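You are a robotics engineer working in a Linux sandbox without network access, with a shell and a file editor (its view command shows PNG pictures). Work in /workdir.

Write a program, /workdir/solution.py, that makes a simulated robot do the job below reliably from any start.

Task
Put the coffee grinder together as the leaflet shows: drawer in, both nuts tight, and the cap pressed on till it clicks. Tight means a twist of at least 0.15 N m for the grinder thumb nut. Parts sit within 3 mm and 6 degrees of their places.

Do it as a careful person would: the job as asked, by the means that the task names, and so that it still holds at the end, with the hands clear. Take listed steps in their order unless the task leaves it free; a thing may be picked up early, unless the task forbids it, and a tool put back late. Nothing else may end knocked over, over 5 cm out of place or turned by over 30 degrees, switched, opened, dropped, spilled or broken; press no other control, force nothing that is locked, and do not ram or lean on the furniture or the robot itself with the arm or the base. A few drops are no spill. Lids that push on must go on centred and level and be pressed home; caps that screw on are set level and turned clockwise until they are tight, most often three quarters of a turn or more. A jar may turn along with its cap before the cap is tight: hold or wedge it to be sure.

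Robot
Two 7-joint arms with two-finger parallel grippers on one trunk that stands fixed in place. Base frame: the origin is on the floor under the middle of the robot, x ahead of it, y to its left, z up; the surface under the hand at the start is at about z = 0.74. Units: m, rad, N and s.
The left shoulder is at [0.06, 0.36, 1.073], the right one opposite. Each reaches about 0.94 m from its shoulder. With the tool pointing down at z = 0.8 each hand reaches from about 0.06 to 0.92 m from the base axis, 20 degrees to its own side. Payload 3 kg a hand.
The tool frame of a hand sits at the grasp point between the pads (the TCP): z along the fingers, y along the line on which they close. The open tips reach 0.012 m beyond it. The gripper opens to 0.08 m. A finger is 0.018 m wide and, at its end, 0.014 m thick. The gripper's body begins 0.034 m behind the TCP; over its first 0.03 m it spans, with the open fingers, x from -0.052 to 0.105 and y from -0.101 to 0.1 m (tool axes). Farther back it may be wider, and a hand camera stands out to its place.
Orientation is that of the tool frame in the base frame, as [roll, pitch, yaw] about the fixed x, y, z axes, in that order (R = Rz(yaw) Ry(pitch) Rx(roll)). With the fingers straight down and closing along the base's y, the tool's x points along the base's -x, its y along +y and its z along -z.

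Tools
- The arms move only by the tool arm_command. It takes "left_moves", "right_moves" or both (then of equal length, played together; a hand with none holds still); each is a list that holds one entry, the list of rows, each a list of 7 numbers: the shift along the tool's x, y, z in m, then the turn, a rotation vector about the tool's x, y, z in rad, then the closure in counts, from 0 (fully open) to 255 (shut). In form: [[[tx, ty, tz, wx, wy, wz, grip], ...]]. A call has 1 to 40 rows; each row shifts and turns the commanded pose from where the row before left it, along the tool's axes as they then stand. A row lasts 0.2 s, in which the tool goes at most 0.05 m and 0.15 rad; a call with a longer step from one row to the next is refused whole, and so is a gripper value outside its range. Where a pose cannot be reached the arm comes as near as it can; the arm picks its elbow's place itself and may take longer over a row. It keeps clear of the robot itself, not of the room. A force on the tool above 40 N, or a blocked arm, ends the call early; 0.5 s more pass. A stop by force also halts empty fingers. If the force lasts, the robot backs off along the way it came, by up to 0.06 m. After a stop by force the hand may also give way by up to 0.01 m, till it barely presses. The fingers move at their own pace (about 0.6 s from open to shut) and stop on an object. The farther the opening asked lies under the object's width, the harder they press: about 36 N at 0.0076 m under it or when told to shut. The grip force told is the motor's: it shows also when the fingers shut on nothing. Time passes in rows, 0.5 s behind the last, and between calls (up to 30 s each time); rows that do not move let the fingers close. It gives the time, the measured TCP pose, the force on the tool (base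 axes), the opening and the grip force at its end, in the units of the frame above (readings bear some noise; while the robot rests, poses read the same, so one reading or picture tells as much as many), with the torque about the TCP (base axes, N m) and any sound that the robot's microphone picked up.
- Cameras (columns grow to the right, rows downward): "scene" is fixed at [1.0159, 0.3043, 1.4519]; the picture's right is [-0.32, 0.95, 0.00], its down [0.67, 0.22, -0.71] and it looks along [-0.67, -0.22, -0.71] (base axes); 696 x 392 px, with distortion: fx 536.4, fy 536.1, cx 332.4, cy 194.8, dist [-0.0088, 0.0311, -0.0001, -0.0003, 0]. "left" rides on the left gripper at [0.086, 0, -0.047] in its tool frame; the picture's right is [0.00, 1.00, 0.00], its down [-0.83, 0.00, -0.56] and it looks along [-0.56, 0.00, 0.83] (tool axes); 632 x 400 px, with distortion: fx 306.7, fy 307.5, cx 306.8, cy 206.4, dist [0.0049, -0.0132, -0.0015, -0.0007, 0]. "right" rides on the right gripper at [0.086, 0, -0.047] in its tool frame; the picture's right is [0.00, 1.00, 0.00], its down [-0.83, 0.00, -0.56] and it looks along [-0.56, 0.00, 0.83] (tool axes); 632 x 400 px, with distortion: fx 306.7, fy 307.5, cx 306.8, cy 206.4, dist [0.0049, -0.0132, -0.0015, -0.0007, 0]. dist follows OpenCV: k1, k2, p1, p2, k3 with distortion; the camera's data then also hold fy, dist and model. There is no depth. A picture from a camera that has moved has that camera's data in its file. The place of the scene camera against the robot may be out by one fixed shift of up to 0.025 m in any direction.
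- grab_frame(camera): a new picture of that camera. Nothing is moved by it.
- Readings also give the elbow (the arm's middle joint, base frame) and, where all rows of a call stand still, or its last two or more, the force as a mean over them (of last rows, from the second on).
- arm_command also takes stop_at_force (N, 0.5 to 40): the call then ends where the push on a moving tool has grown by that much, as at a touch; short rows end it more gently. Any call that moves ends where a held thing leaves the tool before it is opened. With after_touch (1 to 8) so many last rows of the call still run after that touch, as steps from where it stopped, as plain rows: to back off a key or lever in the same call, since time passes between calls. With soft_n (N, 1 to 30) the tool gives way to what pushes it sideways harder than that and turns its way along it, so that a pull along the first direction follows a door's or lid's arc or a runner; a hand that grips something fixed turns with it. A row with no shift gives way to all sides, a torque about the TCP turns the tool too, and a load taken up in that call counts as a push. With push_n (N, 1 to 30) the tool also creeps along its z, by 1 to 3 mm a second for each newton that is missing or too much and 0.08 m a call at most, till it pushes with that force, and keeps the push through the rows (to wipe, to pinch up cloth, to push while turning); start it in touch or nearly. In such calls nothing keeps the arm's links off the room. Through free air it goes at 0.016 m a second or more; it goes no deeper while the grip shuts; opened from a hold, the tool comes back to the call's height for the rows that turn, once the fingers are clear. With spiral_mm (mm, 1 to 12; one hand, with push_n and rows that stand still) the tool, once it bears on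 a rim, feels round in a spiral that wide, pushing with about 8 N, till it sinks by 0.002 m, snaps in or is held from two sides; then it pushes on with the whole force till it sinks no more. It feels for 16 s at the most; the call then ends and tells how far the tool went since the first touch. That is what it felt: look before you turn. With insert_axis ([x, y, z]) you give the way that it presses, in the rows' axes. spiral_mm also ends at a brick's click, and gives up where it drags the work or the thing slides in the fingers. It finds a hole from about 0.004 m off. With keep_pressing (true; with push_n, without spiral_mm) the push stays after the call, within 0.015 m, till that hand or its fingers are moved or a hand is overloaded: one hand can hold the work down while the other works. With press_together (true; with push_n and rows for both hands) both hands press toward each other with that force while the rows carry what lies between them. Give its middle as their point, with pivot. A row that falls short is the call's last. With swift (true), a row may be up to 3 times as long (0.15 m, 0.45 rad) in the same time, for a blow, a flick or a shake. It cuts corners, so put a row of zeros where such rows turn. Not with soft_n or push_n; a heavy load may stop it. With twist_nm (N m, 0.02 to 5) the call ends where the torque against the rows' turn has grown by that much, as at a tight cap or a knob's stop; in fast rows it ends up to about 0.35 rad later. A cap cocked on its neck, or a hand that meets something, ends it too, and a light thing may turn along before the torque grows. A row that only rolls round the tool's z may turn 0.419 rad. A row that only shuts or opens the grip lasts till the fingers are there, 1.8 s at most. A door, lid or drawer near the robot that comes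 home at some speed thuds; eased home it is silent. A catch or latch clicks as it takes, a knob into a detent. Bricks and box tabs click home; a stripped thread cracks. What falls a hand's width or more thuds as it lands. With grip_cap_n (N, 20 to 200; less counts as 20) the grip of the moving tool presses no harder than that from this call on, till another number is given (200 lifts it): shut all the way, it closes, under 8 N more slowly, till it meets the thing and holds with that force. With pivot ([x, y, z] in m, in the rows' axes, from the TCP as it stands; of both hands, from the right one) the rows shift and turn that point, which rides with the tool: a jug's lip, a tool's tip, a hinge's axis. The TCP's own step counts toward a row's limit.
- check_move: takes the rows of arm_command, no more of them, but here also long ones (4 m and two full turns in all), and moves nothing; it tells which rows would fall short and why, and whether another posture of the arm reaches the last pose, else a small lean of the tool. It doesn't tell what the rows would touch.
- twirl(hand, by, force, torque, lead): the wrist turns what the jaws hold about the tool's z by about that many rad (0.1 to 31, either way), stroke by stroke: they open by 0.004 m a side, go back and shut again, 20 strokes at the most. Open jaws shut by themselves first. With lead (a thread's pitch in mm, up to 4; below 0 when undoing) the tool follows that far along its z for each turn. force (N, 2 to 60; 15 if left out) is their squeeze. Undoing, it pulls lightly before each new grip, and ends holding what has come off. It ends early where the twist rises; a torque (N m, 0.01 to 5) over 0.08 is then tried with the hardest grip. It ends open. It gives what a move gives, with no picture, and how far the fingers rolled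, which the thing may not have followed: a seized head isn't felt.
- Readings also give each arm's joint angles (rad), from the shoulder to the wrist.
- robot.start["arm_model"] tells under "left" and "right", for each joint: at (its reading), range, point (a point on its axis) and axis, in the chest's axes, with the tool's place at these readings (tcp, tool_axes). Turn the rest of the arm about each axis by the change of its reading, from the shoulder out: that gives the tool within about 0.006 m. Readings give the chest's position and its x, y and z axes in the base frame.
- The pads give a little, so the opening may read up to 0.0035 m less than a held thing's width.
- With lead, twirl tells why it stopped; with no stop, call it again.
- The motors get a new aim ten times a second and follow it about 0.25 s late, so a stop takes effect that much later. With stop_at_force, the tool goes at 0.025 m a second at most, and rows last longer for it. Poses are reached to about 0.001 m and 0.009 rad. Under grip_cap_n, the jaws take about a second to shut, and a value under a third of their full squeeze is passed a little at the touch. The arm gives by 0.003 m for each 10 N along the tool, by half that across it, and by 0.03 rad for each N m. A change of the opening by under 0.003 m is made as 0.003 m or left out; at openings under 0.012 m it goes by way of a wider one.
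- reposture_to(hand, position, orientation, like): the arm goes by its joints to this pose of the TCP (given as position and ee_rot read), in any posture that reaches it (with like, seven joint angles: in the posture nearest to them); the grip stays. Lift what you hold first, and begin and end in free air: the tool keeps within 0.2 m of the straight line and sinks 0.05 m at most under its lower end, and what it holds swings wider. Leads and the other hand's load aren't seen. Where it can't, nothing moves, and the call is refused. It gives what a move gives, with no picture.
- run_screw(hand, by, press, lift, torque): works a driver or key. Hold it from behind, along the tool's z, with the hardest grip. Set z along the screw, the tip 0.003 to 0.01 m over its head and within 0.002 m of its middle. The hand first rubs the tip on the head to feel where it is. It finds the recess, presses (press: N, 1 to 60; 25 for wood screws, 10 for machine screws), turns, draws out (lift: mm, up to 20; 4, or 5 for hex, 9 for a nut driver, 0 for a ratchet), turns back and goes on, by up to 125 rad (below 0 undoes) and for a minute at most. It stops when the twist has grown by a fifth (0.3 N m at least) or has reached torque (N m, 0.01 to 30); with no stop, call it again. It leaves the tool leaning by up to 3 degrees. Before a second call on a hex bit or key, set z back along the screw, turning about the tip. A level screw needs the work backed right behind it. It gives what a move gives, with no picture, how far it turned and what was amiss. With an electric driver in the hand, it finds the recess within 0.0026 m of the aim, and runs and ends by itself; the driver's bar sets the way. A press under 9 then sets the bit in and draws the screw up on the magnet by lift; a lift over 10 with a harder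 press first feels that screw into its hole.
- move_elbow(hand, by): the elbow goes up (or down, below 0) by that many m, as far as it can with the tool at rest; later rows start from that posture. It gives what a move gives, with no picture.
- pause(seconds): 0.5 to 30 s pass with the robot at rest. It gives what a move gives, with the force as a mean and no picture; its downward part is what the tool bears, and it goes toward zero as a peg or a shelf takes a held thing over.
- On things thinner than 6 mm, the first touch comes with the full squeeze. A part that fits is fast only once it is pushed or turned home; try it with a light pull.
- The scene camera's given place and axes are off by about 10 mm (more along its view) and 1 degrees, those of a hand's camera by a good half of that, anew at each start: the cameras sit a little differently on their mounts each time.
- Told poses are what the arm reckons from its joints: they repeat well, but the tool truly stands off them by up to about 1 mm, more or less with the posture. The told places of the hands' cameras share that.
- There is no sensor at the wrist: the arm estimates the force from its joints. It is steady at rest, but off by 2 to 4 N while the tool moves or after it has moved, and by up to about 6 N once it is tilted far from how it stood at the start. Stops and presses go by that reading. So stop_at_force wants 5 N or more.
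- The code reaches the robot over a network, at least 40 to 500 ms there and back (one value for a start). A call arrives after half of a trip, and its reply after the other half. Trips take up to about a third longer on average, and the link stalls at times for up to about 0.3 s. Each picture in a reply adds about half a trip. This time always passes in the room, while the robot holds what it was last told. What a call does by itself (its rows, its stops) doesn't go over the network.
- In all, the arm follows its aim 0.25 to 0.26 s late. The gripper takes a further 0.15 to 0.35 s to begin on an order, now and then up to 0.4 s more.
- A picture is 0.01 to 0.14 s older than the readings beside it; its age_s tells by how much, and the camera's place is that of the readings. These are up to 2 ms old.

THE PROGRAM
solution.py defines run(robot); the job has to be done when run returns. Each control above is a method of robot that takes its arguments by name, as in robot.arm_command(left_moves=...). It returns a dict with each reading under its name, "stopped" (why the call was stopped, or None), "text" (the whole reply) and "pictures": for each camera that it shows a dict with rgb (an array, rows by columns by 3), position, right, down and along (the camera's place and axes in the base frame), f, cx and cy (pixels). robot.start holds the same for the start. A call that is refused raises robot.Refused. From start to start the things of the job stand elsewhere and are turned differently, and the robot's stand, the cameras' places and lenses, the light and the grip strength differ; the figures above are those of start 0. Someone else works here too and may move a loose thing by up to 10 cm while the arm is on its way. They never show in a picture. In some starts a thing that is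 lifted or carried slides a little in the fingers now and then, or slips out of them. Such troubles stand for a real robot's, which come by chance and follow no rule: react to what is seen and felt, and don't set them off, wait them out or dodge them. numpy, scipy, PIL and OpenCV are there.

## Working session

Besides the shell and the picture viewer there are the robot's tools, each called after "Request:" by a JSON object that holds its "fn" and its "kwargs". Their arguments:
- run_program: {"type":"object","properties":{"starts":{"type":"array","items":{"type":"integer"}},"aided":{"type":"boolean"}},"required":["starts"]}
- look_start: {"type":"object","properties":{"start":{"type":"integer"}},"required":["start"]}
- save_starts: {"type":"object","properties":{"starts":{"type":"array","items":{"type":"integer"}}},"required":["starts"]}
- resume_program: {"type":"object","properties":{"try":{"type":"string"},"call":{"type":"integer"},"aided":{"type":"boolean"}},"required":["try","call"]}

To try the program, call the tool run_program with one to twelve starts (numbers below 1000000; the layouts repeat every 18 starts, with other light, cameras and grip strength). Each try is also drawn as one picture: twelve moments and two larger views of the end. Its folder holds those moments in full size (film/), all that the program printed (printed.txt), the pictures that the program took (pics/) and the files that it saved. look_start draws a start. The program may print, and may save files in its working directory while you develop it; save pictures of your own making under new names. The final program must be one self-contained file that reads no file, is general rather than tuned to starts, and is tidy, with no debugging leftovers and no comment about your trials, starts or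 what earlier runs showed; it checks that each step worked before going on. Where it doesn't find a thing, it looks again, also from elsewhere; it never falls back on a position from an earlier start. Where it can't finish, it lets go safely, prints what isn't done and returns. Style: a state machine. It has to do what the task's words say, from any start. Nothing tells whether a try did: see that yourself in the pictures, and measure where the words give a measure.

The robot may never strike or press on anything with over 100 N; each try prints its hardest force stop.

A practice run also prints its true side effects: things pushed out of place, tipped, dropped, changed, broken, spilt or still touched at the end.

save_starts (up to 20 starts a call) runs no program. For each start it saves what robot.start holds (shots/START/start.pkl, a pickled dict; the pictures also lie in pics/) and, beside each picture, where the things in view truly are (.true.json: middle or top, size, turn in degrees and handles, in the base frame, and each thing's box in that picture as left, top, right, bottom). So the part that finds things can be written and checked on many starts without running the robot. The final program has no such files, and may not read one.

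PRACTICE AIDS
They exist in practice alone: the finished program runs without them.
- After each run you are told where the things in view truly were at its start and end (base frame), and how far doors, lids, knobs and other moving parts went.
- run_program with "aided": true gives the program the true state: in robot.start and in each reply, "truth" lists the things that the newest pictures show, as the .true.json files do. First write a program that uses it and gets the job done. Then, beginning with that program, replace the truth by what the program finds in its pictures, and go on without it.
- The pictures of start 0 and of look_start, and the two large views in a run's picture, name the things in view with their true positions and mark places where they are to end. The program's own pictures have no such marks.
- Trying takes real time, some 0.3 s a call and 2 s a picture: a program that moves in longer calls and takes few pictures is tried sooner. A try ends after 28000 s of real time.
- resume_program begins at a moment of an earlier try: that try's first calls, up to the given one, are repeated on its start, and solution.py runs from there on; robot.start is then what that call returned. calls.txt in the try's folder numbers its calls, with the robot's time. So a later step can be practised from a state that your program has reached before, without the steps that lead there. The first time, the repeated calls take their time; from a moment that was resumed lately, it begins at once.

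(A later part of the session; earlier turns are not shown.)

```bash
cd /workdir; ./lg 026_start68 | grep -v "search\|elbow\|shift" | cut -c1-190 | head -150
```

```text
0 == survey t 0 real 0
29 == choose t 66.3 real 1133
29 == pick drawer t 66.3 real 1271
29 plan left tilt -0 tip 0 drop 0 cost 0.7 
31 fit drawer 0.86 [509.1 184.1 740.2 0 0 103.] | [-0.5 0 -0.] tilt 0 dyaw 0.0
33 feel short 0.0 [0.6 -0.8 1.] gap 69.0 z 33.2
34 fit drawer 0.83 [508.8 184.1 740.1 0 0 103.] | [-0.3 0 0.1] tilt 0 dyaw 0.0
34 miss [0 0.9 -0.1]
37 == slide_in drawer t 111.2 real 1358
39 held drawer 0.89 [-0.2 0.5 -0.2 0.3 0 0.] | [0.1 -0.5 -0.1] tilt 0 dyaw 0.3
39 fit case 0.78 [498.7 -59. 740.1 0 0.1 -178.] | [0.2 0 -0.6] tilt 0 dyaw 0.0
41 feel short 2.5 STOP [0.1 -0.1 2.4] gap 54.2 z 47.4
41 !!!! drawer: the drawer met something before the case
41 == recover drawer t 121.5 real 1401
42 feel short 0.7 [-0.5 -0.4 -2.9] gap 54.2 z 96.7
46 fit case 0.66 [498.7 -59.3 740.3 0 0 -178.1] | [0.2 0.3 -0.8] tilt 0 dyaw 0.1
46 == slide_in drawer t 132.9 real 1449
48 held drawer 0.88 [0 0.3 -0.2 0.5 0 0.] | [-0.3 0.2 0.1] tilt 0 dyaw 0.0
48 fit case 0.81 [499.1 -59.1 740.3 0 0.1 -178.1] | [-0.2 0.2 -0.8] tilt 0 dyaw 0.1
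50 feel short 4.7 STOP [0.4 0 0.] gap 54.2 z 50.3
50 !!!! drawer: the drawer met something before the case
50 == recover drawer t 143.3 real 1484
51 feel short 0.3 [-0.5 -0.7 -1.2] gap 54.2 z 100.0
55 fit case 0.64 [498.7 -59.6 740.4 0 0 -178.1] | [0.3 0.6 -0.9] tilt 0 dyaw 0.1
55 == slide_in drawer t 154.7 real 1521
57 held drawer 0.90 [-0.1 1. -4.2 1.5 0 -0.1] | [-0.8 -0.5 0.3] tilt 1 dyaw 0.0
57 fit case 0.75 [499.1 -59.3 740.4 0 0.1 -178.1] | [-0.2 0.3 -0.9] tilt 0 dyaw 0.1
59 feel short 0.5 [-0.5 0.2 3.9] gap 54.2 z 50.5
60 held drawer 0.87 [0 0.4 -0.2 0.7 0 -0.] | [0.1 0 0.3] tilt 1 dyaw 0.2
61 feel short 0.7 [-1.3 1.8 6.6] gap 54.2 z 50.3
62 feel short 41.3 STOP [-2. -0.5 4.5] gap 54.2 z 50.1
63 feel short 0.6 [-2. -2.1 2.9] gap 54.2 z 48.1
63 !!!! drawer: the drawer does not go into the case
63 == recover drawer t 170.0 real 1579
64 feel short 1.9 [-0.1 0 -2.2] gap 54.2 z 96.2
68 fit case 0.69 [498.6 -60.3 740.3 0 0 -178.2] | [0.3 0.3 -0.8] tilt 0 dyaw 0.2
68 == set_down drawer t 181.4 real 1614
70 held drawer 0.89 [-0.1 2.9 -1.3 5.3 0.1 -0.] | [1.3 -0.1 0.4] tilt 5 dyaw -0.4
71 feel short 0.4 [-0.5 0.2 0.8] gap 54.2 z 40.4
72 feel short 1.1 STOP [-0.2 -0.2 1.5] gap 54.2 z 36.5
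75 fit drawer 0.87 [509.9 184. 740.2 0 0 102.5] | [-0.3 0.9 -0.1] tilt 0 dyaw 0.5
75 == survey drawer t 196.1 real 1657
100 == choose drawer t 253.1 real 1821
100 == pick drawer t 253.1 real 1939
100 plan right tilt -0 tip 0 drop 0 cost 2.2 
103 fit drawer 0.76 [510.1 184.8 740.7 0 0 102.5] | [-0.5 0.2 -0.5] tilt 0 dyaw 0.5
105 feel short -0.5 [0.2 -0.4 2.8] gap 69.0 z 33.6
106 fit drawer 0.74 [510 184.9 740.5 0 -0.1 102.6] | [-0.4 0 -0.3] tilt 0 dyaw 0.4
106 miss [0 0.5 0.1]
109 == slide_in drawer t 298.9 real 2009
111 held drawer 0.76 [0 0 0 -0.2 0 -0.] | [-0.2 -0.2 -0.6] tilt 0 dyaw -0.5
111 fit case 0.00 [499. -60.4 740 0 0 -178.1] | [-0.1 0.4 -0.5] tilt 0 dyaw 0.1
111 !!!! drawer: the case is not where it was
111 == recover drawer t 303.1 real 2022
112 feel short 1.1 [-0.9 0.6 -1.] gap 54.2 z 243.1
116 fit case 0.00 [499. -60.4 740 0 0 -178.1] | [-0.1 0.4 -0.5] tilt 0 dyaw 0.1
116 == set_down drawer t 314.9 real 2059
117 text: heard: thud stopped in row 21 (right hand): the held thing left the tool; the commanded pose is now the measured one
117 !!!! drawer: the move was stopped: stopped in row 21 (right hand): the held thing left the tool; the commanded pose is now the measured one
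117 == recover drawer t 326.0 real 2082
119 feel short 0.4 [1.2 1. -0.4] gap 68.6 z 249.5
119 == survey drawer t 330.6 real 2088
144 == choose drawer t 390.3 real 3168
144 == pick case t 390.3 real 3186
144 plan left tilt -0 tip 0 drop 0 cost 0.1 [686. 128. 740 0 0 136.9]
146 fit case 0.77 [498.6 -59.8 740.3 0 0 -178.2] | [0.4 -0.2 -0.8] tilt 0 dyaw 0.2
148 feel short 0.0 [0.4 -0.5 1.3] gap 54.0 z 74.5
149 fit case 0.80 [498.5 -59.7 740.4 0 0.1 -178.1] | [0.4 -0.3 -0.9] tilt 0 dyaw 0.1
149 miss [0.2 0.1 -0.1]
152 == set_down case t 404.6 real 3217
153 text: stopped in row 22 (left hand): the held thing left the tool; the commanded pose is now the measured one
153 !!!! drawer: the move was stopped: stopped in row 22 (left hand): the held thing left the tool; the commanded pose is now the measured one
153 == recover case t 410.3 real 3232
155 feel short 0.2 [0.8 -1.3 0.] gap 54.0 z 255.3
155 == survey case t 416.2 real 3242
181 == choose case t 479.4 real 3393
181 !!!! drawer: the case was not found
181 == recover t 479.4 real 3393
182 feel short -0.8 [0 0.8 0.4] gap 79.6 z 360.7
182 == survey t 513.6 real 3430
210 == choose t 584.8 real 3599
210 !!!! drawer: the case was not found
210 == recover t 584.8 real 3599
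211 feel short -0.3 [-0.4 -1.1 -0.1] gap 80.0 z 360.0
211 == survey t 618.5 real 3647
236 == choose t 682.5 real 3849
236 !!!! drawer: the case was not found
236 == recover t 682.5 real 3850
237 feel short -1.6 [-0.5 0.5 -0.2] gap 79.6 z 361.1
237 == survey t 716.2 real 3901
266 == choose t 790.5 real 4123
266 !!!! drawer: the case was not found
266 == recover t 790.5 real 4123
267 feel short -0.9 [0.7 -0.1 -1.6] gap 80.0 z 360.6
267 == survey t 824.2 real 4176
292 == choose t 887.7 real 4381
292 !!!! drawer: the case was not found
292 == recover t 887.7 real 4381
293 feel short 0.3 [-0.5 -1. 0.9] gap 79.6 z 360.1
293 == survey t 921.4 real 4433
319 == choose t 991.3 real 4644
319 !!!! drawer: the case was not found
319 == recover t 991.3 real 4644
320 feel short -0.6 [0.5 0.1 -0.3] gap 80.0 z 359.9
320 == survey t 1025.0 real 4693
346 == choose t 1089.7 real 4879
346 !!!! drawer: the case was not found
346 == give_up t 1089.7 real 4879
346 !!!! Not done: drawer, ring, spindle, hopper, bridge, nut 1, nut 2, spacer, crank, cap
347 feel short -1.1 [0.5 -0.6 0.7] gap 79.6 z 361.3
347 == finish t 1123.4 real 4934
349 END real 4949
```

View /workdir/runs/026_start68/film.png

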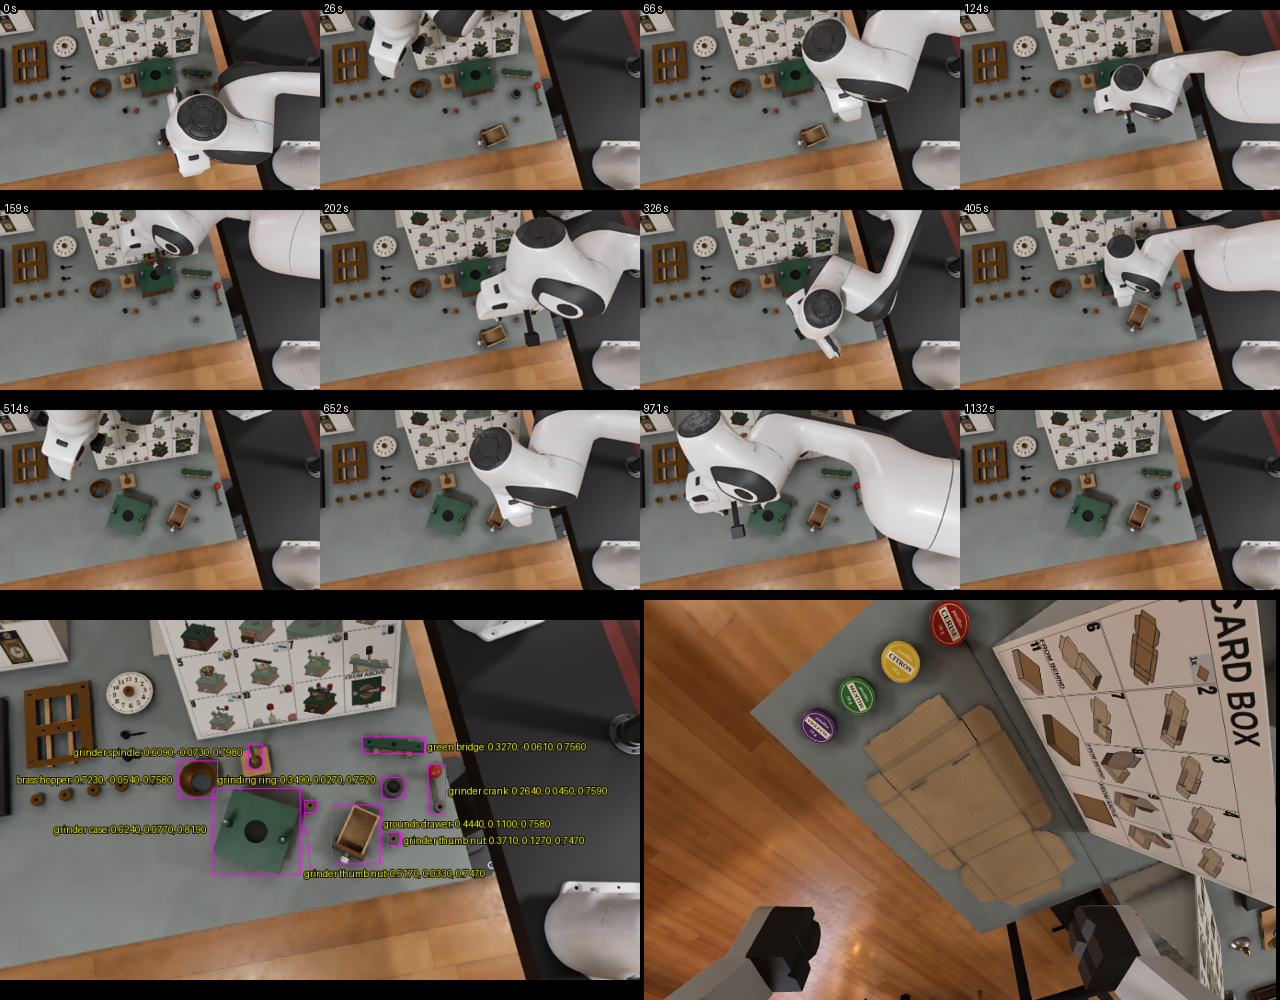

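```bash
cd /workdir; grep -E "^(29|100|144) .*search (nut|cap|spacer|case)" runs/026_start68/log.txt | sed 's/  */ /g' | cut -c1-110 | head -50; cat src/c_sight.py
```

```text
29 search case 0.64 [ 498.6 -59.5 738.7 -0. 0. -178.1] 
29 search case 0.52 [498.6 -59.6 738.9 -0. 0. 2. ] 
29 search cap 0.78 [595.1 50.9 739.3 -0. -0. 19.8] 
29 search spacer 0.55 [637.4 43.9 739.2 -0. 0. -13.5] 
29 search spacer 0.31 [635.1 44.6 740.4 0. -0. -1.2] 
29 search spacer 0.51 [638.3 43.8 739.2 0. 0. 4.1] 
29 search nut 1 0.57 [370.7 126.7 739. 0. -0. -13.1] 
29 search nut 1 0.59 [520.8 31. 739.2 0. 0. 14.9] 
29 search nut 1 0.36 [ 868.2 -289.9 739.9 -0. 0. -9.9] 
29 search nut 1 0.45 [ 817.4 -257.8 740. -0. -0. 2.3] 
29 search nut 1 0.56 [519.8 30.9 739.6 0. 0. 17.3] 
29 search nut 1 0.57 [521.1 31. 739.2 0. 0. 24.9] 
29 search nut 1 0.43 [521.6 29.6 739.5 0. -0. 24. ] 
29 search nut 1 0.45 [519.9 32.3 740.3 0. -0. 19.9] 
29 search nut 2 0.57 [370.7 126.7 739. 0. -0. -13.1] 
29 search nut 2 0.36 [ 868.2 -289.9 739.9 -0. 0. -9.9] 
29 search nut 2 0.45 [ 817.4 -257.8 740. -0. -0. 2.3] 
29 search nut 2 0.57 [370.1 126.8 739.3 0. 0. 2.9] 
29 search nut 2 0.53 [371.7 126.5 739.2 0. -0. -22.8] 
29 search nut 2 0.49 [370.3 125.7 739.5 0. -0. -18.1] 
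29 search nut 2 0.40 [371. 128.2 740. 0. -0. -10.9] 
29 search case 0.63 [ 498.7 -59.5 740.3 -0. 0. -178.1] 
29 search case 0.63 [ 498.7 -59.5 740.3 -0. 0. -178.1] 
29 search case 0.51 [498.7 -59.7 740.3 -0. 0. 2. ] 
29 search cap 0.81 [595.5 50.9 740. 0. 0. 41.2] 
29 search spacer 0.59 [637.7 43.9 740.2 0. -0. 0.3] 
29 search spacer 0.59 [637.7 43.9 740.3 -0. -0. -11.2] 
29 search spacer 0.58 [638.3 43.9 740. 0. -0. 11.6] 
29 search nut 1 0.60 [520.9 31. 740.1 0. -0. 14.5] 
29 search nut 1 0.61 [370.5 127. 739.9 0. -0. -12.9] 
29 search nut 1 0.60 [520.9 31. 740.1 0. -0. -14.3] 
29 search nut 1 0.36 [ 869.1 -291.3 740. -0. 0. 11.6] 
29 search nut 1 0.61 [370.1 127. 739.8 0. -0. -24.5] 
29 search nut 1 0.58 [371.2 126.8 739.9 0. -0. -21.4] 
29 search nut 1 0.60 [370.6 127.3 739.9 0. -0. -4.4] 
29 search nut 2 0.61 [370.6 127. 740. 0. -0. 15.8] 
29 search nut 2 0.60 [520.9 31. 740.1 0. -0. -14.3] 
29 search nut 2 0.36 [ 869.1 -291.3 740. -0. 0. 11.6] 
29 search nut 2 0.62 [370. 126.9 739.9 0. 0. 21.5] 
100 search case 0.64 [ 499. -60.4 740.2 -0. 0. -178.1] 
100 search case 0.64 [ 499. -60.4 740.2 -0. 0. -178.1] 
100 search case 0.54 [499. -60.7 740.3 -0. 0. 2. ] 
100 search cap 0.81 [595.6 50.9 740. 0. -0. 60.1] 
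100 search spacer 0.60 [637.9 44.1 740.1 0. -0. -21.7] 
100 search spacer 0.60 [637.9 44.1 740.1 0. -0. -14.3] 
100 search spacer 0.59 [638.4 44. 739.9 0. 0. -4.9] 
100 search nut 1 0.63 [370.5 127.1 739.9 0. -0. -33.9] 
100 search nut 2 0.63 [370.6 127.1 739.8 0. -0. -0.5] 
144 search case 0.62 [ 499. -60.4 740.3 -0. 0. -178.1] 
144 search case 0.62 [ 499. -60.4 740.3 -0. 0. -178.1] 


# ---------------------------------------------------------------------------------------------
# Fitting shapes to pictures
# ---------------------------------------------------------------------------------------------

PAINTS = ('green', 'red', 'brass', 'wood', 'dark', 'grey')


def ramp(value, zero, one):
    return np.clip((value - zero) / (one - zero), 0, 1)


def paint_shares(colours):
    """How well colours, given as shares of the table's, agree with each of PAINTS (0 to 1)."""
    colours = colours + 0.04
    light = colours.mean(-1)
    red, blue = np.log(colours[..., 0] / colours[..., 1]), np.log(colours[..., 2] / colours[..., 1])
    redness = ramp(red + blue, 0.2, 0.5)
    return np.stack([
        ramp(red, -0.04, -0.18), redness, ramp(blue, -0.3, -0.6),
        ramp(red - blue, 0.22, 0.45) * (1 - redness), ramp(light, 0.55, 0.3),
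        ramp(abs(red - 0.03) + abs(blue), 0.45, 0.25) * ramp(light, 0.25, 0.45)], -1)


def facing_points(shape, eye, step):
    """Painted points of a shape that an eye far off (in the shape's frame) sees, and their paints."""
    along = unit(shape.middle - eye)
    first = unit(np.cross(along, [0.6, 0.8, 0.01]))
    ticks = spread(-shape.radius, shape.radius, step)
    aims = shape.middle + grid(ticks, ticks).reshape(-1, 2) @ [first, np.cross(along, first)]
    rays = unit(aims - eye)
    reach, solid = shape.hit(np.tile(eye, (len(rays), 1)), rays)
    paints = np.array([PAINTS.index(s.paint) if s.paint else -1 for s in shape.solids])[solid]
    keep = np.isfinite(reach) & (paints >= 0)
    return eye + rays[keep] * reach[keep, None], paints[keep]


def seen_edges(body, view, scenery):
    """The body's edge points that the view sees (in the body's frame), their pixels and normals."""
    local, tangents = body.shape.edges(place(inverse(body.pose), view.pose[:3, 3]))
    points = place(body.pose, local)
    seen = view.sees(points, {body, *scenery})
    pixels = view.project(points[seen])
    run = view.project(place(body.pose, local[seen] + 1e-4 * tangents[seen])) - pixels
    return local[seen], pixels, unit(run[:, ::-1] * [-1, 1])


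def seek_edges(view, pixels, normals, reach):
    """Offset in pixels, along each normal, of the likeliest edge, and that edge's contrast."""
    steps = np.arange(-reach - 1, reach + 1.01, 0.5)
    line = pixels[:, None] + steps[None, :, None] * normals[:, None]
    aside = (normals[:, ::-1] * [-1.5, 1.5])[:, None]
    profile = sum(sample(view.image, line + k * aside, cv2.INTER_CUBIC) for k in (-1, 0, 1)) / 3
    rise = norm(profile[:, 2:] - profile[:, :-2])
    peaks = (rise[:, 1:-1] >= rise[:, 2:]) & (rise[:, 1:-1] > rise[:, :-2])
    merit = peaks * rise[:, 1:-1] * np.exp(-0.5 * (steps[2:-2] / reach) ** 2)
    rows, best = np.arange(len(pixels)), merit.argmax(1) + 1
    before, peak, after = rise[rows, best - 1], rise[rows, best], rise[rows, best + 1]
    offset = steps[best + 1] + 0.25 * (before - after) / np.minimum(before - 2 * peak + after, -1e-6)
    light = profile[rows, best + 1].mean(1) + 0.22 * view.eye.white.mean()
    return offset, np.where(merit.max(1) > 0, peak / light, 0)


def edge_matches(body, view, scenery, reach):
    """Edge points of the body with the pixels where they show, sought within reach (m)."""
    local, pixels, normals = seen_edges(body, view, scenery)
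    if len(local) < 6:
        return None
    span = max(1.5, reach / view.pixel_size(body.middle))
    offset, contrast = seek_edges(view, pixels, normals, span)
    return local, pixels + offset[:, None] * normals, normals, ramp(contrast, 0.03, 0.15), span


def leeway(shift, turn):
    """How far a pose may be off, along (mm) and about (degrees) three axes."""
    return np.r_[np.multiply(shift, MM), np.radians(turn)] + 1e-6


FLAT = leeway((30, 30, 0.6), (0.02, 0.02, 30))
MOUNT = leeway((2, 2, 2), (0.3, 0.3, 0.3))
POSTURE = leeway((0.25, 0.25, 0.25), (0.04, 0.04, 0.04))


def refine(bodies, views, scenery, doubt=FLAT, reaches=(2.5, 1.5, 1.0), frame=None, mounts=False):
    """Moves the bodies till their edges lie on those in the views.

    doubt is the leeway of their poses, in the given frame or else in a level one at each body's
    origin. With mounts, the cameras' mounts are corrected as well, and each view may be off by
    as much as the arm's reckoning is.
    """
    axes = np.eye(3) if frame is None else frame[:3, :3]
    pivots = {body: (body.pose if frame is None else frame)[:3, 3].copy() for body in bodies}
    eyes = list(dict.fromkeys(view.eye for view in views)) if mounts else []
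    unknowns = [*bodies, *eyes, *(views if mounts else ())]
    slots = {thing: 6 * i + np.arange(6) for i, thing in enumerate(unknowns)}
    doubts = np.concatenate([doubt] * len(bodies) + [MOUNT] * len(eyes) + [POSTURE] * len(views))
    stiffness = doubts[:6 * len(unknowns)] ** -2
    total = np.zeros(len(stiffness))
    for reach in reaches:
        pairs = [(body, view, edge_matches(body, view, scenery, reach * MM))
                 for body in bodies for view in views]
        for _ in range(4):
            system, pull = np.diag(stiffness), -stiffness * total
            for body, view, matches in pairs:
                if matches is None:
                    continue
                local, targets, normals, weights, span = matches
                points = place(body.pose, local)
                pixels = view.project(points)
                slope = np.stack([((view.project(points + 1e-5 * axis) - pixels) * normals).sum(1)
                                  for axis in np.eye(3)], 1) / 1e-5
                miss = ((pixels - targets) * normals).sum(1)
                rows = np.c_[slope @ axes, np.cross(points - pivots[body], slope) @ axes]
                columns = slots[body]
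                if mounts:
                    camera = view.pose
                    swing = np.cross(points - camera[:3, 3], slope)
                    moved = -np.c_[slope @ camera[:3, :3], swing @ camera[:3, :3]]
                    miss = miss + moved @ total[slots[view]]
                    rows, columns = np.c_[rows, moved, moved], np.r_[columns, slots[view.eye], slots[view]]
                weights = weights / (1 + (miss / (0.3 * span)) ** 2)
                system[np.ix_(columns, columns)] += (rows.T * weights) @ rows
                pull[columns] -= (rows.T * weights) @ miss
            step = np.linalg.solve(system, pull)
            total += step
            for body in bodies:
                shift, turn = step[slots[body]].reshape(2, 3) @ axes.T
                body.pose = pose_of(pivots[body] + shift, turn) @ pose_of(-pivots[body]) @ body.pose
                pivots[body] += shift
            for eye in eyes:
                eye.correction = eye.correction @ pose_of(*step[slots[eye]].reshape(2, 3))


def agreement(body, views, scenery):
    """How well the views bear out the body's edges and its paints (0 to 1 each), and how many
    edge points they see."""
    edges, paints = [np.zeros(0)], {}
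    for view in views:
        local, pixels, normals = seen_edges(body, view, scenery)
        if len(local) < 6:
            continue
        near = max(1.0, 0.5 * MM / view.pixel_size(body.middle))
        offset, contrast = seek_edges(view, pixels, normals, 2 * near)
        edges.append(ramp(contrast, 0.03, 0.09) * ramp(abs(offset), 1.3 * near, 0.7 * near))
        eye = place(inverse(body.pose), view.pose[:3, 3])
        points, kinds = facing_points(body.shape, eye, body.shape.radius / 16)
        points = place(body.pose, points)
        seen = view.sees(points, set(scenery) - {body})
        if seen.any():
            shares = paint_shares(view.colours(points[seen]))
            for kind in set(kinds[seen]):
                paints.setdefault(kind, []).extend(shares[kinds[seen] == kind, kind])
    edges = np.concatenate(edges)
    if not len(edges):
        return 0.0, 0.0, 0
    weights = np.sqrt([len(shares) for shares in paints.values()])
    paint = weights @ [np.mean(shares) for shares in paints.values()] / weights.sum() if paints else 1.0
    return edges.mean(), paint, len(edges)


def overlap(shift, size):
    return slice(max(shift, 0), size + min(shift, 0))


class Sweep:
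    """Maps of edges and paints at any height over a patch of the table, merged from some views."""

    CELL, LAYER = 1.5 * MM, 5 * MM

    def __init__(self, views, area, scenery=()):
        self.views = views
        self.points = grid(*[np.arange(low, high, self.CELL) for low, high in area], [0.0])[:, :, 0]
        self.scenery = scenery
        self.layers = {}

    def layer(self, number):
        """Two maps of the edges' doubled direction, then one for each of PAINTS."""
        if number not in self.layers:
            points = self.points + (TABLE + number * self.LAYER) * UP
            size = points.shape[1::-1]
            sums, counts = 0, 0.35
            for view in self.views:
                coarse = points[::4, ::4]
                seen = view.sees(coarse.reshape(-1, 3), self.scenery).reshape(coarse.shape[:2])
                if not seen.any():
                    continue
                seen = cv2.resize(cv2.erode(seen.astype(np.float32), None), size)
                blur = 0.4 * self.CELL / view.pixel_size(coarse.reshape(-1, 3)).min()
                image = cv2.GaussianBlur(view.image, (0, 0), blur) / view.eye.white.astype(np.float32)
                colours = sample(image, view.project(points))
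                shade = np.log(colours + 0.25)
                dx = cv2.Sobel(shade, cv2.CV_32F, 0, 1, scale=0.125)
                dy = cv2.Sobel(shade, cv2.CV_32F, 1, 0, scale=0.125)
                xx, yy, xy = (dx * dx).sum(2), (dy * dy).sum(2), (dx * dy).sum(2)
                edges = np.dstack([yy - xx, -2 * xy]) / (xx + yy + 0.07 ** 2)[..., None]
                sums = sums + np.dstack([edges, paint_shares(colours)]) * seen[..., None]
                counts = counts + seen[..., None]
            merged = np.broadcast_to(sums / counts, points.shape[:2] + (2 + len(PAINTS),))
            self.layers[number] = np.ascontiguousarray(merged.transpose(2, 0, 1), np.float32)
        return self.layers[number]

    @staticmethod
    def stencil(body):
        """What the body shows from above: edge points with directions, and weighted paint points."""
        eye = body.middle + 0.4 * UP
        local_eye = place(inverse(body.pose), eye)
        points, tangents = body.shape.edges(local_eye)
        points, tangents = place(body.pose, points), tangents @ body.pose[:3, :3].T
        keep = np.flatnonzero(~body.hides(points, eye) & (abs(tangents[:, 2]) < 0.5))
        keep = keep[::1 + len(keep) // 90]
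        inside, paints = facing_points(body.shape, local_eye, body.shape.radius / 9)
        inside = place(body.pose, inside)
        counts = np.bincount(paints)
        weights = counts[paints] ** -0.5 / np.sqrt(counts).sum()
        outside = inside[:, None] + 5 * MM * grid([-1, 1], [-1, 1], [0]).reshape(-1, 3)
        outside, around = outside.reshape(-1, 3), np.repeat(paints, 4)
        free = np.flatnonzero((cKDTree(body.cloud[:, :2]).query(outside[:, :2])[0] > 3.5 * MM)
                              & (around != PAINTS.index('grey')))
        free = free[::1 + len(free) // 40]
        return (points[keep], np.arctan2(tangents[keep, 1], tangents[keep, 0]),
                np.r_[inside, outside[free]], np.r_[paints, around[free]],
                np.r_[weights, np.full(len(free), -0.5 / max(len(free), 1))])

    def best_poses(self, body, allowed, count, sectors=1):
        """The likeliest poses of a body that rests as this one does, but anywhere, at any yaw: at
        each of so many spots, the best one in each sector of yaws."""
        edges, directions, patches, paints, weights = self.stencil(body)
        centre = body.middle * [1, 1, 0]
        rows, columns = self.points.shape[:2]
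        best, best_yaw = np.full((2, sectors, rows, columns), -1, np.float32)
        yaws = spread(0, body.shape.period, 2.5 * self.CELL / body.shape.radius)[:-1]
        for yaw, sector in zip(yaws, np.arange(len(yaws)) * sectors // len(yaws)):
            doubled = 2 * (directions + yaw)
            marks = [(edges, np.zeros(len(edges), int), np.cos(doubled) / len(edges)),
                     (edges, np.ones(len(edges), int), np.sin(doubled) / len(edges)),
                     (patches, 2 + paints, 0.6 * weights)]
            score = np.zeros((rows, columns), np.float32)
            for points, channels, factors in marks:
                points = place(level(-TABLE * UP, yaw), points - centre)
                cells = np.rint(points / [self.CELL, self.CELL, self.LAYER]).astype(int)
                for (i, j, k), channel, factor in zip(cells, channels, factors.astype(np.float32)):
                    source = self.layer(k)[channel][overlap(i, rows), overlap(j, columns)]
                    score[overlap(-i, rows), overlap(-j, columns)] += factor * source
            best_yaw[sector, score > best[sector]] = yaw
            best[sector] = np.maximum(best[sector], score)
        best[:, ~allowed] = -1
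        poses = []
        for _ in range(count):
            cell = np.unravel_index(best.argmax(), best.shape)
            spot = norm(self.points - self.points[cell[1:]]) < 12 * MM
            for scores, turns in zip(best[:, spot], best_yaw[:, spot]):
                if scores.max() > 0.15:
                    poses.append(level(self.points[spot][scores.argmax()], turns[scores.argmax()])
                                 @ shifted(body.pose, -centre))
            best[:, spot] = -1
        return poses


def find_leaflet(landmarks, views):
    """The leaning leaflet as a body: its origin is at the middle of its foot, y toward the parts."""
    points = landmarks[(landmarks[:, 2] > TABLE + 0.01) & (landmarks[:, 2] < TABLE + 0.3)]
    random, on_sheet = np.random.default_rng(0), np.zeros(len(points), bool)
    for _ in range(1500 if len(points) > 20 else 0):
        a, b, c = points[random.choice(len(points), 3, replace=False)]
        normal = unit(np.cross(b - a, c - a))
        near = abs((points - a) @ normal) < 3 * MM
        if 0.3 < abs(normal[2]) < 0.8 and abs(normal[1]) > 0.5 and near.sum() > on_sheet.sum():
            on_sheet = near
    if on_sheet.sum() < 20:
        raise Trouble('the leaflet was not found')
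    points = points[on_sheet]
    middle = points.mean(0)
    normal = np.linalg.svd(points - middle, full_matrices=False)[2][2]
    normal *= np.sign(normal[2])
    ahead = unit(normal * [1, 1, 0])
    foot = middle * [1, 1, 0] + TABLE * UP + ahead * (middle[2] - TABLE) * normal[2] / (normal @ ahead)
    pose = level(foot, np.arctan2(-ahead[0], ahead[1])) @ pose_of(turn=(np.arcsin(normal[2]), 0, 0))
    sheet = Shape([Box(None, both(210), (-1, 0), (0, 306))], 2 * np.pi)
    along = place(inverse(pose), points)[:, 0]
    low, high = np.percentile(along, [99, 1]) + [-0.22, 0.22]
    choices = [Body(sheet, pose @ pose_of((x, 0, 0))) for x in spread(low, high, 1.5 * MM)]
    return max(choices, key=lambda body: agreement(body, views, ())[0])
```

```bash
cd /workdir; cat src/b_views.py; ls runs/026_start68/snaps | head -30
```

```text
# ---------------------------------------------------------------------------------------------
# Pictures and the calibration of the hand cameras
# ---------------------------------------------------------------------------------------------

TABLE = 0.74
WORK_AREA = (0.18, 0.96), (-0.46, 0.40)


@dataclass(eq=False)
class Eye:
    """What is learnt about one hand camera."""
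    correction: np.ndarray = field(default_factory=lambda: np.eye(4))
    white: np.ndarray = field(default_factory=lambda: np.full(3, 110.0))
    seats: list = field(default_factory=list)

    @property
    def seat(self):
        """The camera's told pose in the tool frame, averaged over the pictures so far."""
        seats = np.array(self.seats)
        return pose_of(seats[:, :3, 3].mean(0),
                       Rotation.from_matrix(seats[:, :3, :3]).mean().as_rotvec())


class View:
    """One picture, with the camera's pose and the fingers that stand in it."""

    def __init__(self, eye, picture, tool, gap):
        axes = np.array([picture['right'], picture['down'], picture['along']], float).T
        self.told = pose_of(picture['position'], Rotation.from_matrix(axes).as_rotvec())
        self.eye = eye
        eye.seats.append(inverse(tool) @ self.told)
        self.tool = self.told @ inverse(eye.seat)
        self.foreground = [Body(Shape(finger_boxes(gap, 1.5), 0), self.tool)]
        self.focal = np.array([picture['f'], picture.get('fy', picture['f'])], float)
        self.centre = np.array([picture['cx'], picture['cy']], float)
        self.distortion = np.array(picture.get('dist', np.zeros(5)), float)
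        self.rgb = np.ascontiguousarray(picture['rgb'])
        self.image = cv2.GaussianBlur(self.rgb.astype(np.float32), (0, 0), 0.6)
        self.size = np.array(self.rgb.shape[1::-1])
        self.features = None

    @property
    def pose(self):
        return self.told @ self.eye.correction

    def project(self, points):
        """Pixels of points in the base frame; far outside the picture for those out of sight."""
        local = place(inverse(self.pose), points)
        flat = local[..., :2] / np.maximum(local[..., 2:], 1e-6)
        flat[np.abs(flat).max(-1) > 1.6] = 1.6
        x, y = flat[..., 0], flat[..., 1]
        k1, k2, p1, p2, k3 = self.distortion
        r = x * x + y * y
        gain = 1 + r * (k1 + r * (k2 + r * k3))
        bent = np.stack([x * gain + 2 * p1 * x * y + p2 * (r + 2 * x * x),
                         y * gain + 2 * p2 * x * y + p1 * (r + 2 * y * y)], -1)
        return bent * self.focal + self.centre

    def rays(self, pixels):
        """Unit rays through these pixels, in the camera's axes."""
        flat = (np.reshape(pixels, (-1, 1, 2)) - self.centre) / self.focal
        flat = cv2.undistortPoints(flat, np.eye(3), self.distortion)[:, 0]
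        return unit(np.c_[flat, np.ones(len(flat))])

    def holds(self, pixels, border=3):
        return ((pixels >= border) & (pixels < self.size - 1 - border)).all(-1)

    def sees(self, points, scenery):
        """Which points are in the picture and hidden by nothing."""
        seen = self.holds(self.project(points))
        for body in (*self.foreground, *scenery):
            if seen.any():
                seen[seen] = ~body.hides(points[seen], self.pose[:3, 3])
        return seen

    def pixel_size(self, point):
        return norm(point - self.pose[:3, 3]) / self.focal[0]

    def colours(self, points):
        """Colours at these points, as shares of the table's colour."""
        return sample(self.image, self.project(points)[:, None])[:, 0] / self.eye.white

    def keypoints(self):
        if self.features is None:
            grey = cv2.cvtColor(self.rgb, cv2.COLOR_RGB2GRAY)
            grey = np.clip(grey * (120.0 / grey.mean()), 0, 255).astype(np.uint8)
            sift = cv2.SIFT_create(2000, contrastThreshold=0.015, enable_precise_upscale=True)
            keys, descriptors = sift.detectAndCompute(grey, None)
            pixels = np.array([key.pt for key in keys])
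            self.features = (self.rays(pixels), descriptors) if len(keys) > 1 else ([], None)
        return self.features


def sample(image, pixels, mode=cv2.INTER_LINEAR):
    return cv2.remap(image, pixels.astype(np.float32), None, mode, borderMode=cv2.BORDER_REPLICATE)


def matched_rays(first, second):
    (rays_a, descriptors_a), (rays_b, descriptors_b) = first.keypoints(), second.keypoints()
    if not len(rays_a) or not len(rays_b):
        return np.zeros((0, 3)), np.zeros((0, 3))
    good = [best for best, other in cv2.BFMatcher().knnMatch(descriptors_a, descriptors_b, k=2)
            if best.distance < 0.75 * other.distance]
    return rays_a[[m.queryIdx for m in good]], rays_b[[m.trainIdx for m in good]]


def triangulate(first, second, rays_a, rays_b):
    """Where matched rays meet, and by how many pixels they miss each other."""
    pose_a, pose_b = first.pose, second.pose
    a, b = rays_a @ pose_a[:3, :3].T, rays_b @ pose_b[:3, :3].T
    base = pose_b[:3, 3] - pose_a[:3, 3]
    across_a, across_b = np.cross(unit(base), a), np.cross(unit(base), b)
    miss = (across_a * b).sum(1) / np.hypot(norm(across_a), norm(across_b))
    cosine = (a * b).sum(1)
    depth = (a @ base - cosine * (b @ base)) / np.maximum(1 - cosine ** 2, 1e-9)
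    return pose_a[:3, 3] + a * depth[:, None], miss * first.focal[0], depth


def calibrate(views):
    """Corrects the cameras' mounts so that matched features agree; returns these as points."""
    pairs = []
    for first, second in itertools.combinations(views, 2):
        if norm(first.told[:3, 3] - second.told[:3, 3]) > 0.06:
            a, b = matched_rays(first, second)
            points, miss, depth = triangulate(first, second, a, b)
            keep = (abs(miss) < 20) & (depth > 0.13) & (points[:, 2] > TABLE - 0.15)
            if keep.sum() >= 5:
                pairs.append((first, second, a[keep], b[keep]))
    if len(pairs) < 3:
        raise Trouble('the pictures share too few features to calibrate the cameras')
    eyes = list(dict.fromkeys(view.eye for view in views))
    doubt = np.tile([7 * MM] * 3 + [0.012] * 3, len(eyes))

    def misses(values):
        for eye, value in zip(eyes, (values * doubt).reshape(-1, 6)):
            eye.correction = pose_of(value[:3], value[3:])
        return np.concatenate([triangulate(*pair)[1] for pair in pairs] + [0.3 * values])

    values = np.zeros(len(doubt))
    for scale in (5, 2, 0.5):
        values = least_squares(misses, values, loss='cauchy', f_scale=scale).x
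    misses(values)
    met = [triangulate(*pair) for pair in pairs]
    return np.vstack([points[abs(miss) < 1] for points, miss, _ in met])


def table_grid(step):
    return grid(*[np.arange(low, high, step) for low, high in WORK_AREA], [TABLE])[:, :, 0]


def balance_white(views, scenery):
    """Takes each camera's measure of colour from the grey table top."""
    points = table_grid(0.012).reshape(-1, 3)
    for eye in {view.eye for view in views}:
        colours = np.vstack([view.colours(points)[view.sees(points, scenery)]
                             for view in views if view.eye is eye]) * eye.white
        greyish = (colours.max(1) < 1.45 * colours.min(1)) & (colours.min(1) > 20)
        if greyish.sum() > 100:
            eye.white = np.median(colours[greyish], 0)
029_choose.pkl
029_pick.pkl
037_slide_in.pkl
041_recover.pkl
046_slide_in.pkl
050_recover.pkl
055_slide_in.pkl
063_recover.pkl
068_set_down.pkl
100_choose.pkl
100_pick.pkl
109_slide_in.pkl
111_recover.pkl
116_set_down.pkl
117_recover.pkl
144_choose.pkl
144_pick.pkl
152_set_down.pkl
153_recover.pkl
181_choose.pkl
181_recover.pkl
210_choose.pkl
210_recover.pkl
236_choose.pkl
236_recover.pkl
266_choose.pkl
266_recover.pkl
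292_choose.pkl
292_recover.pkl
319_choose.pkl
```

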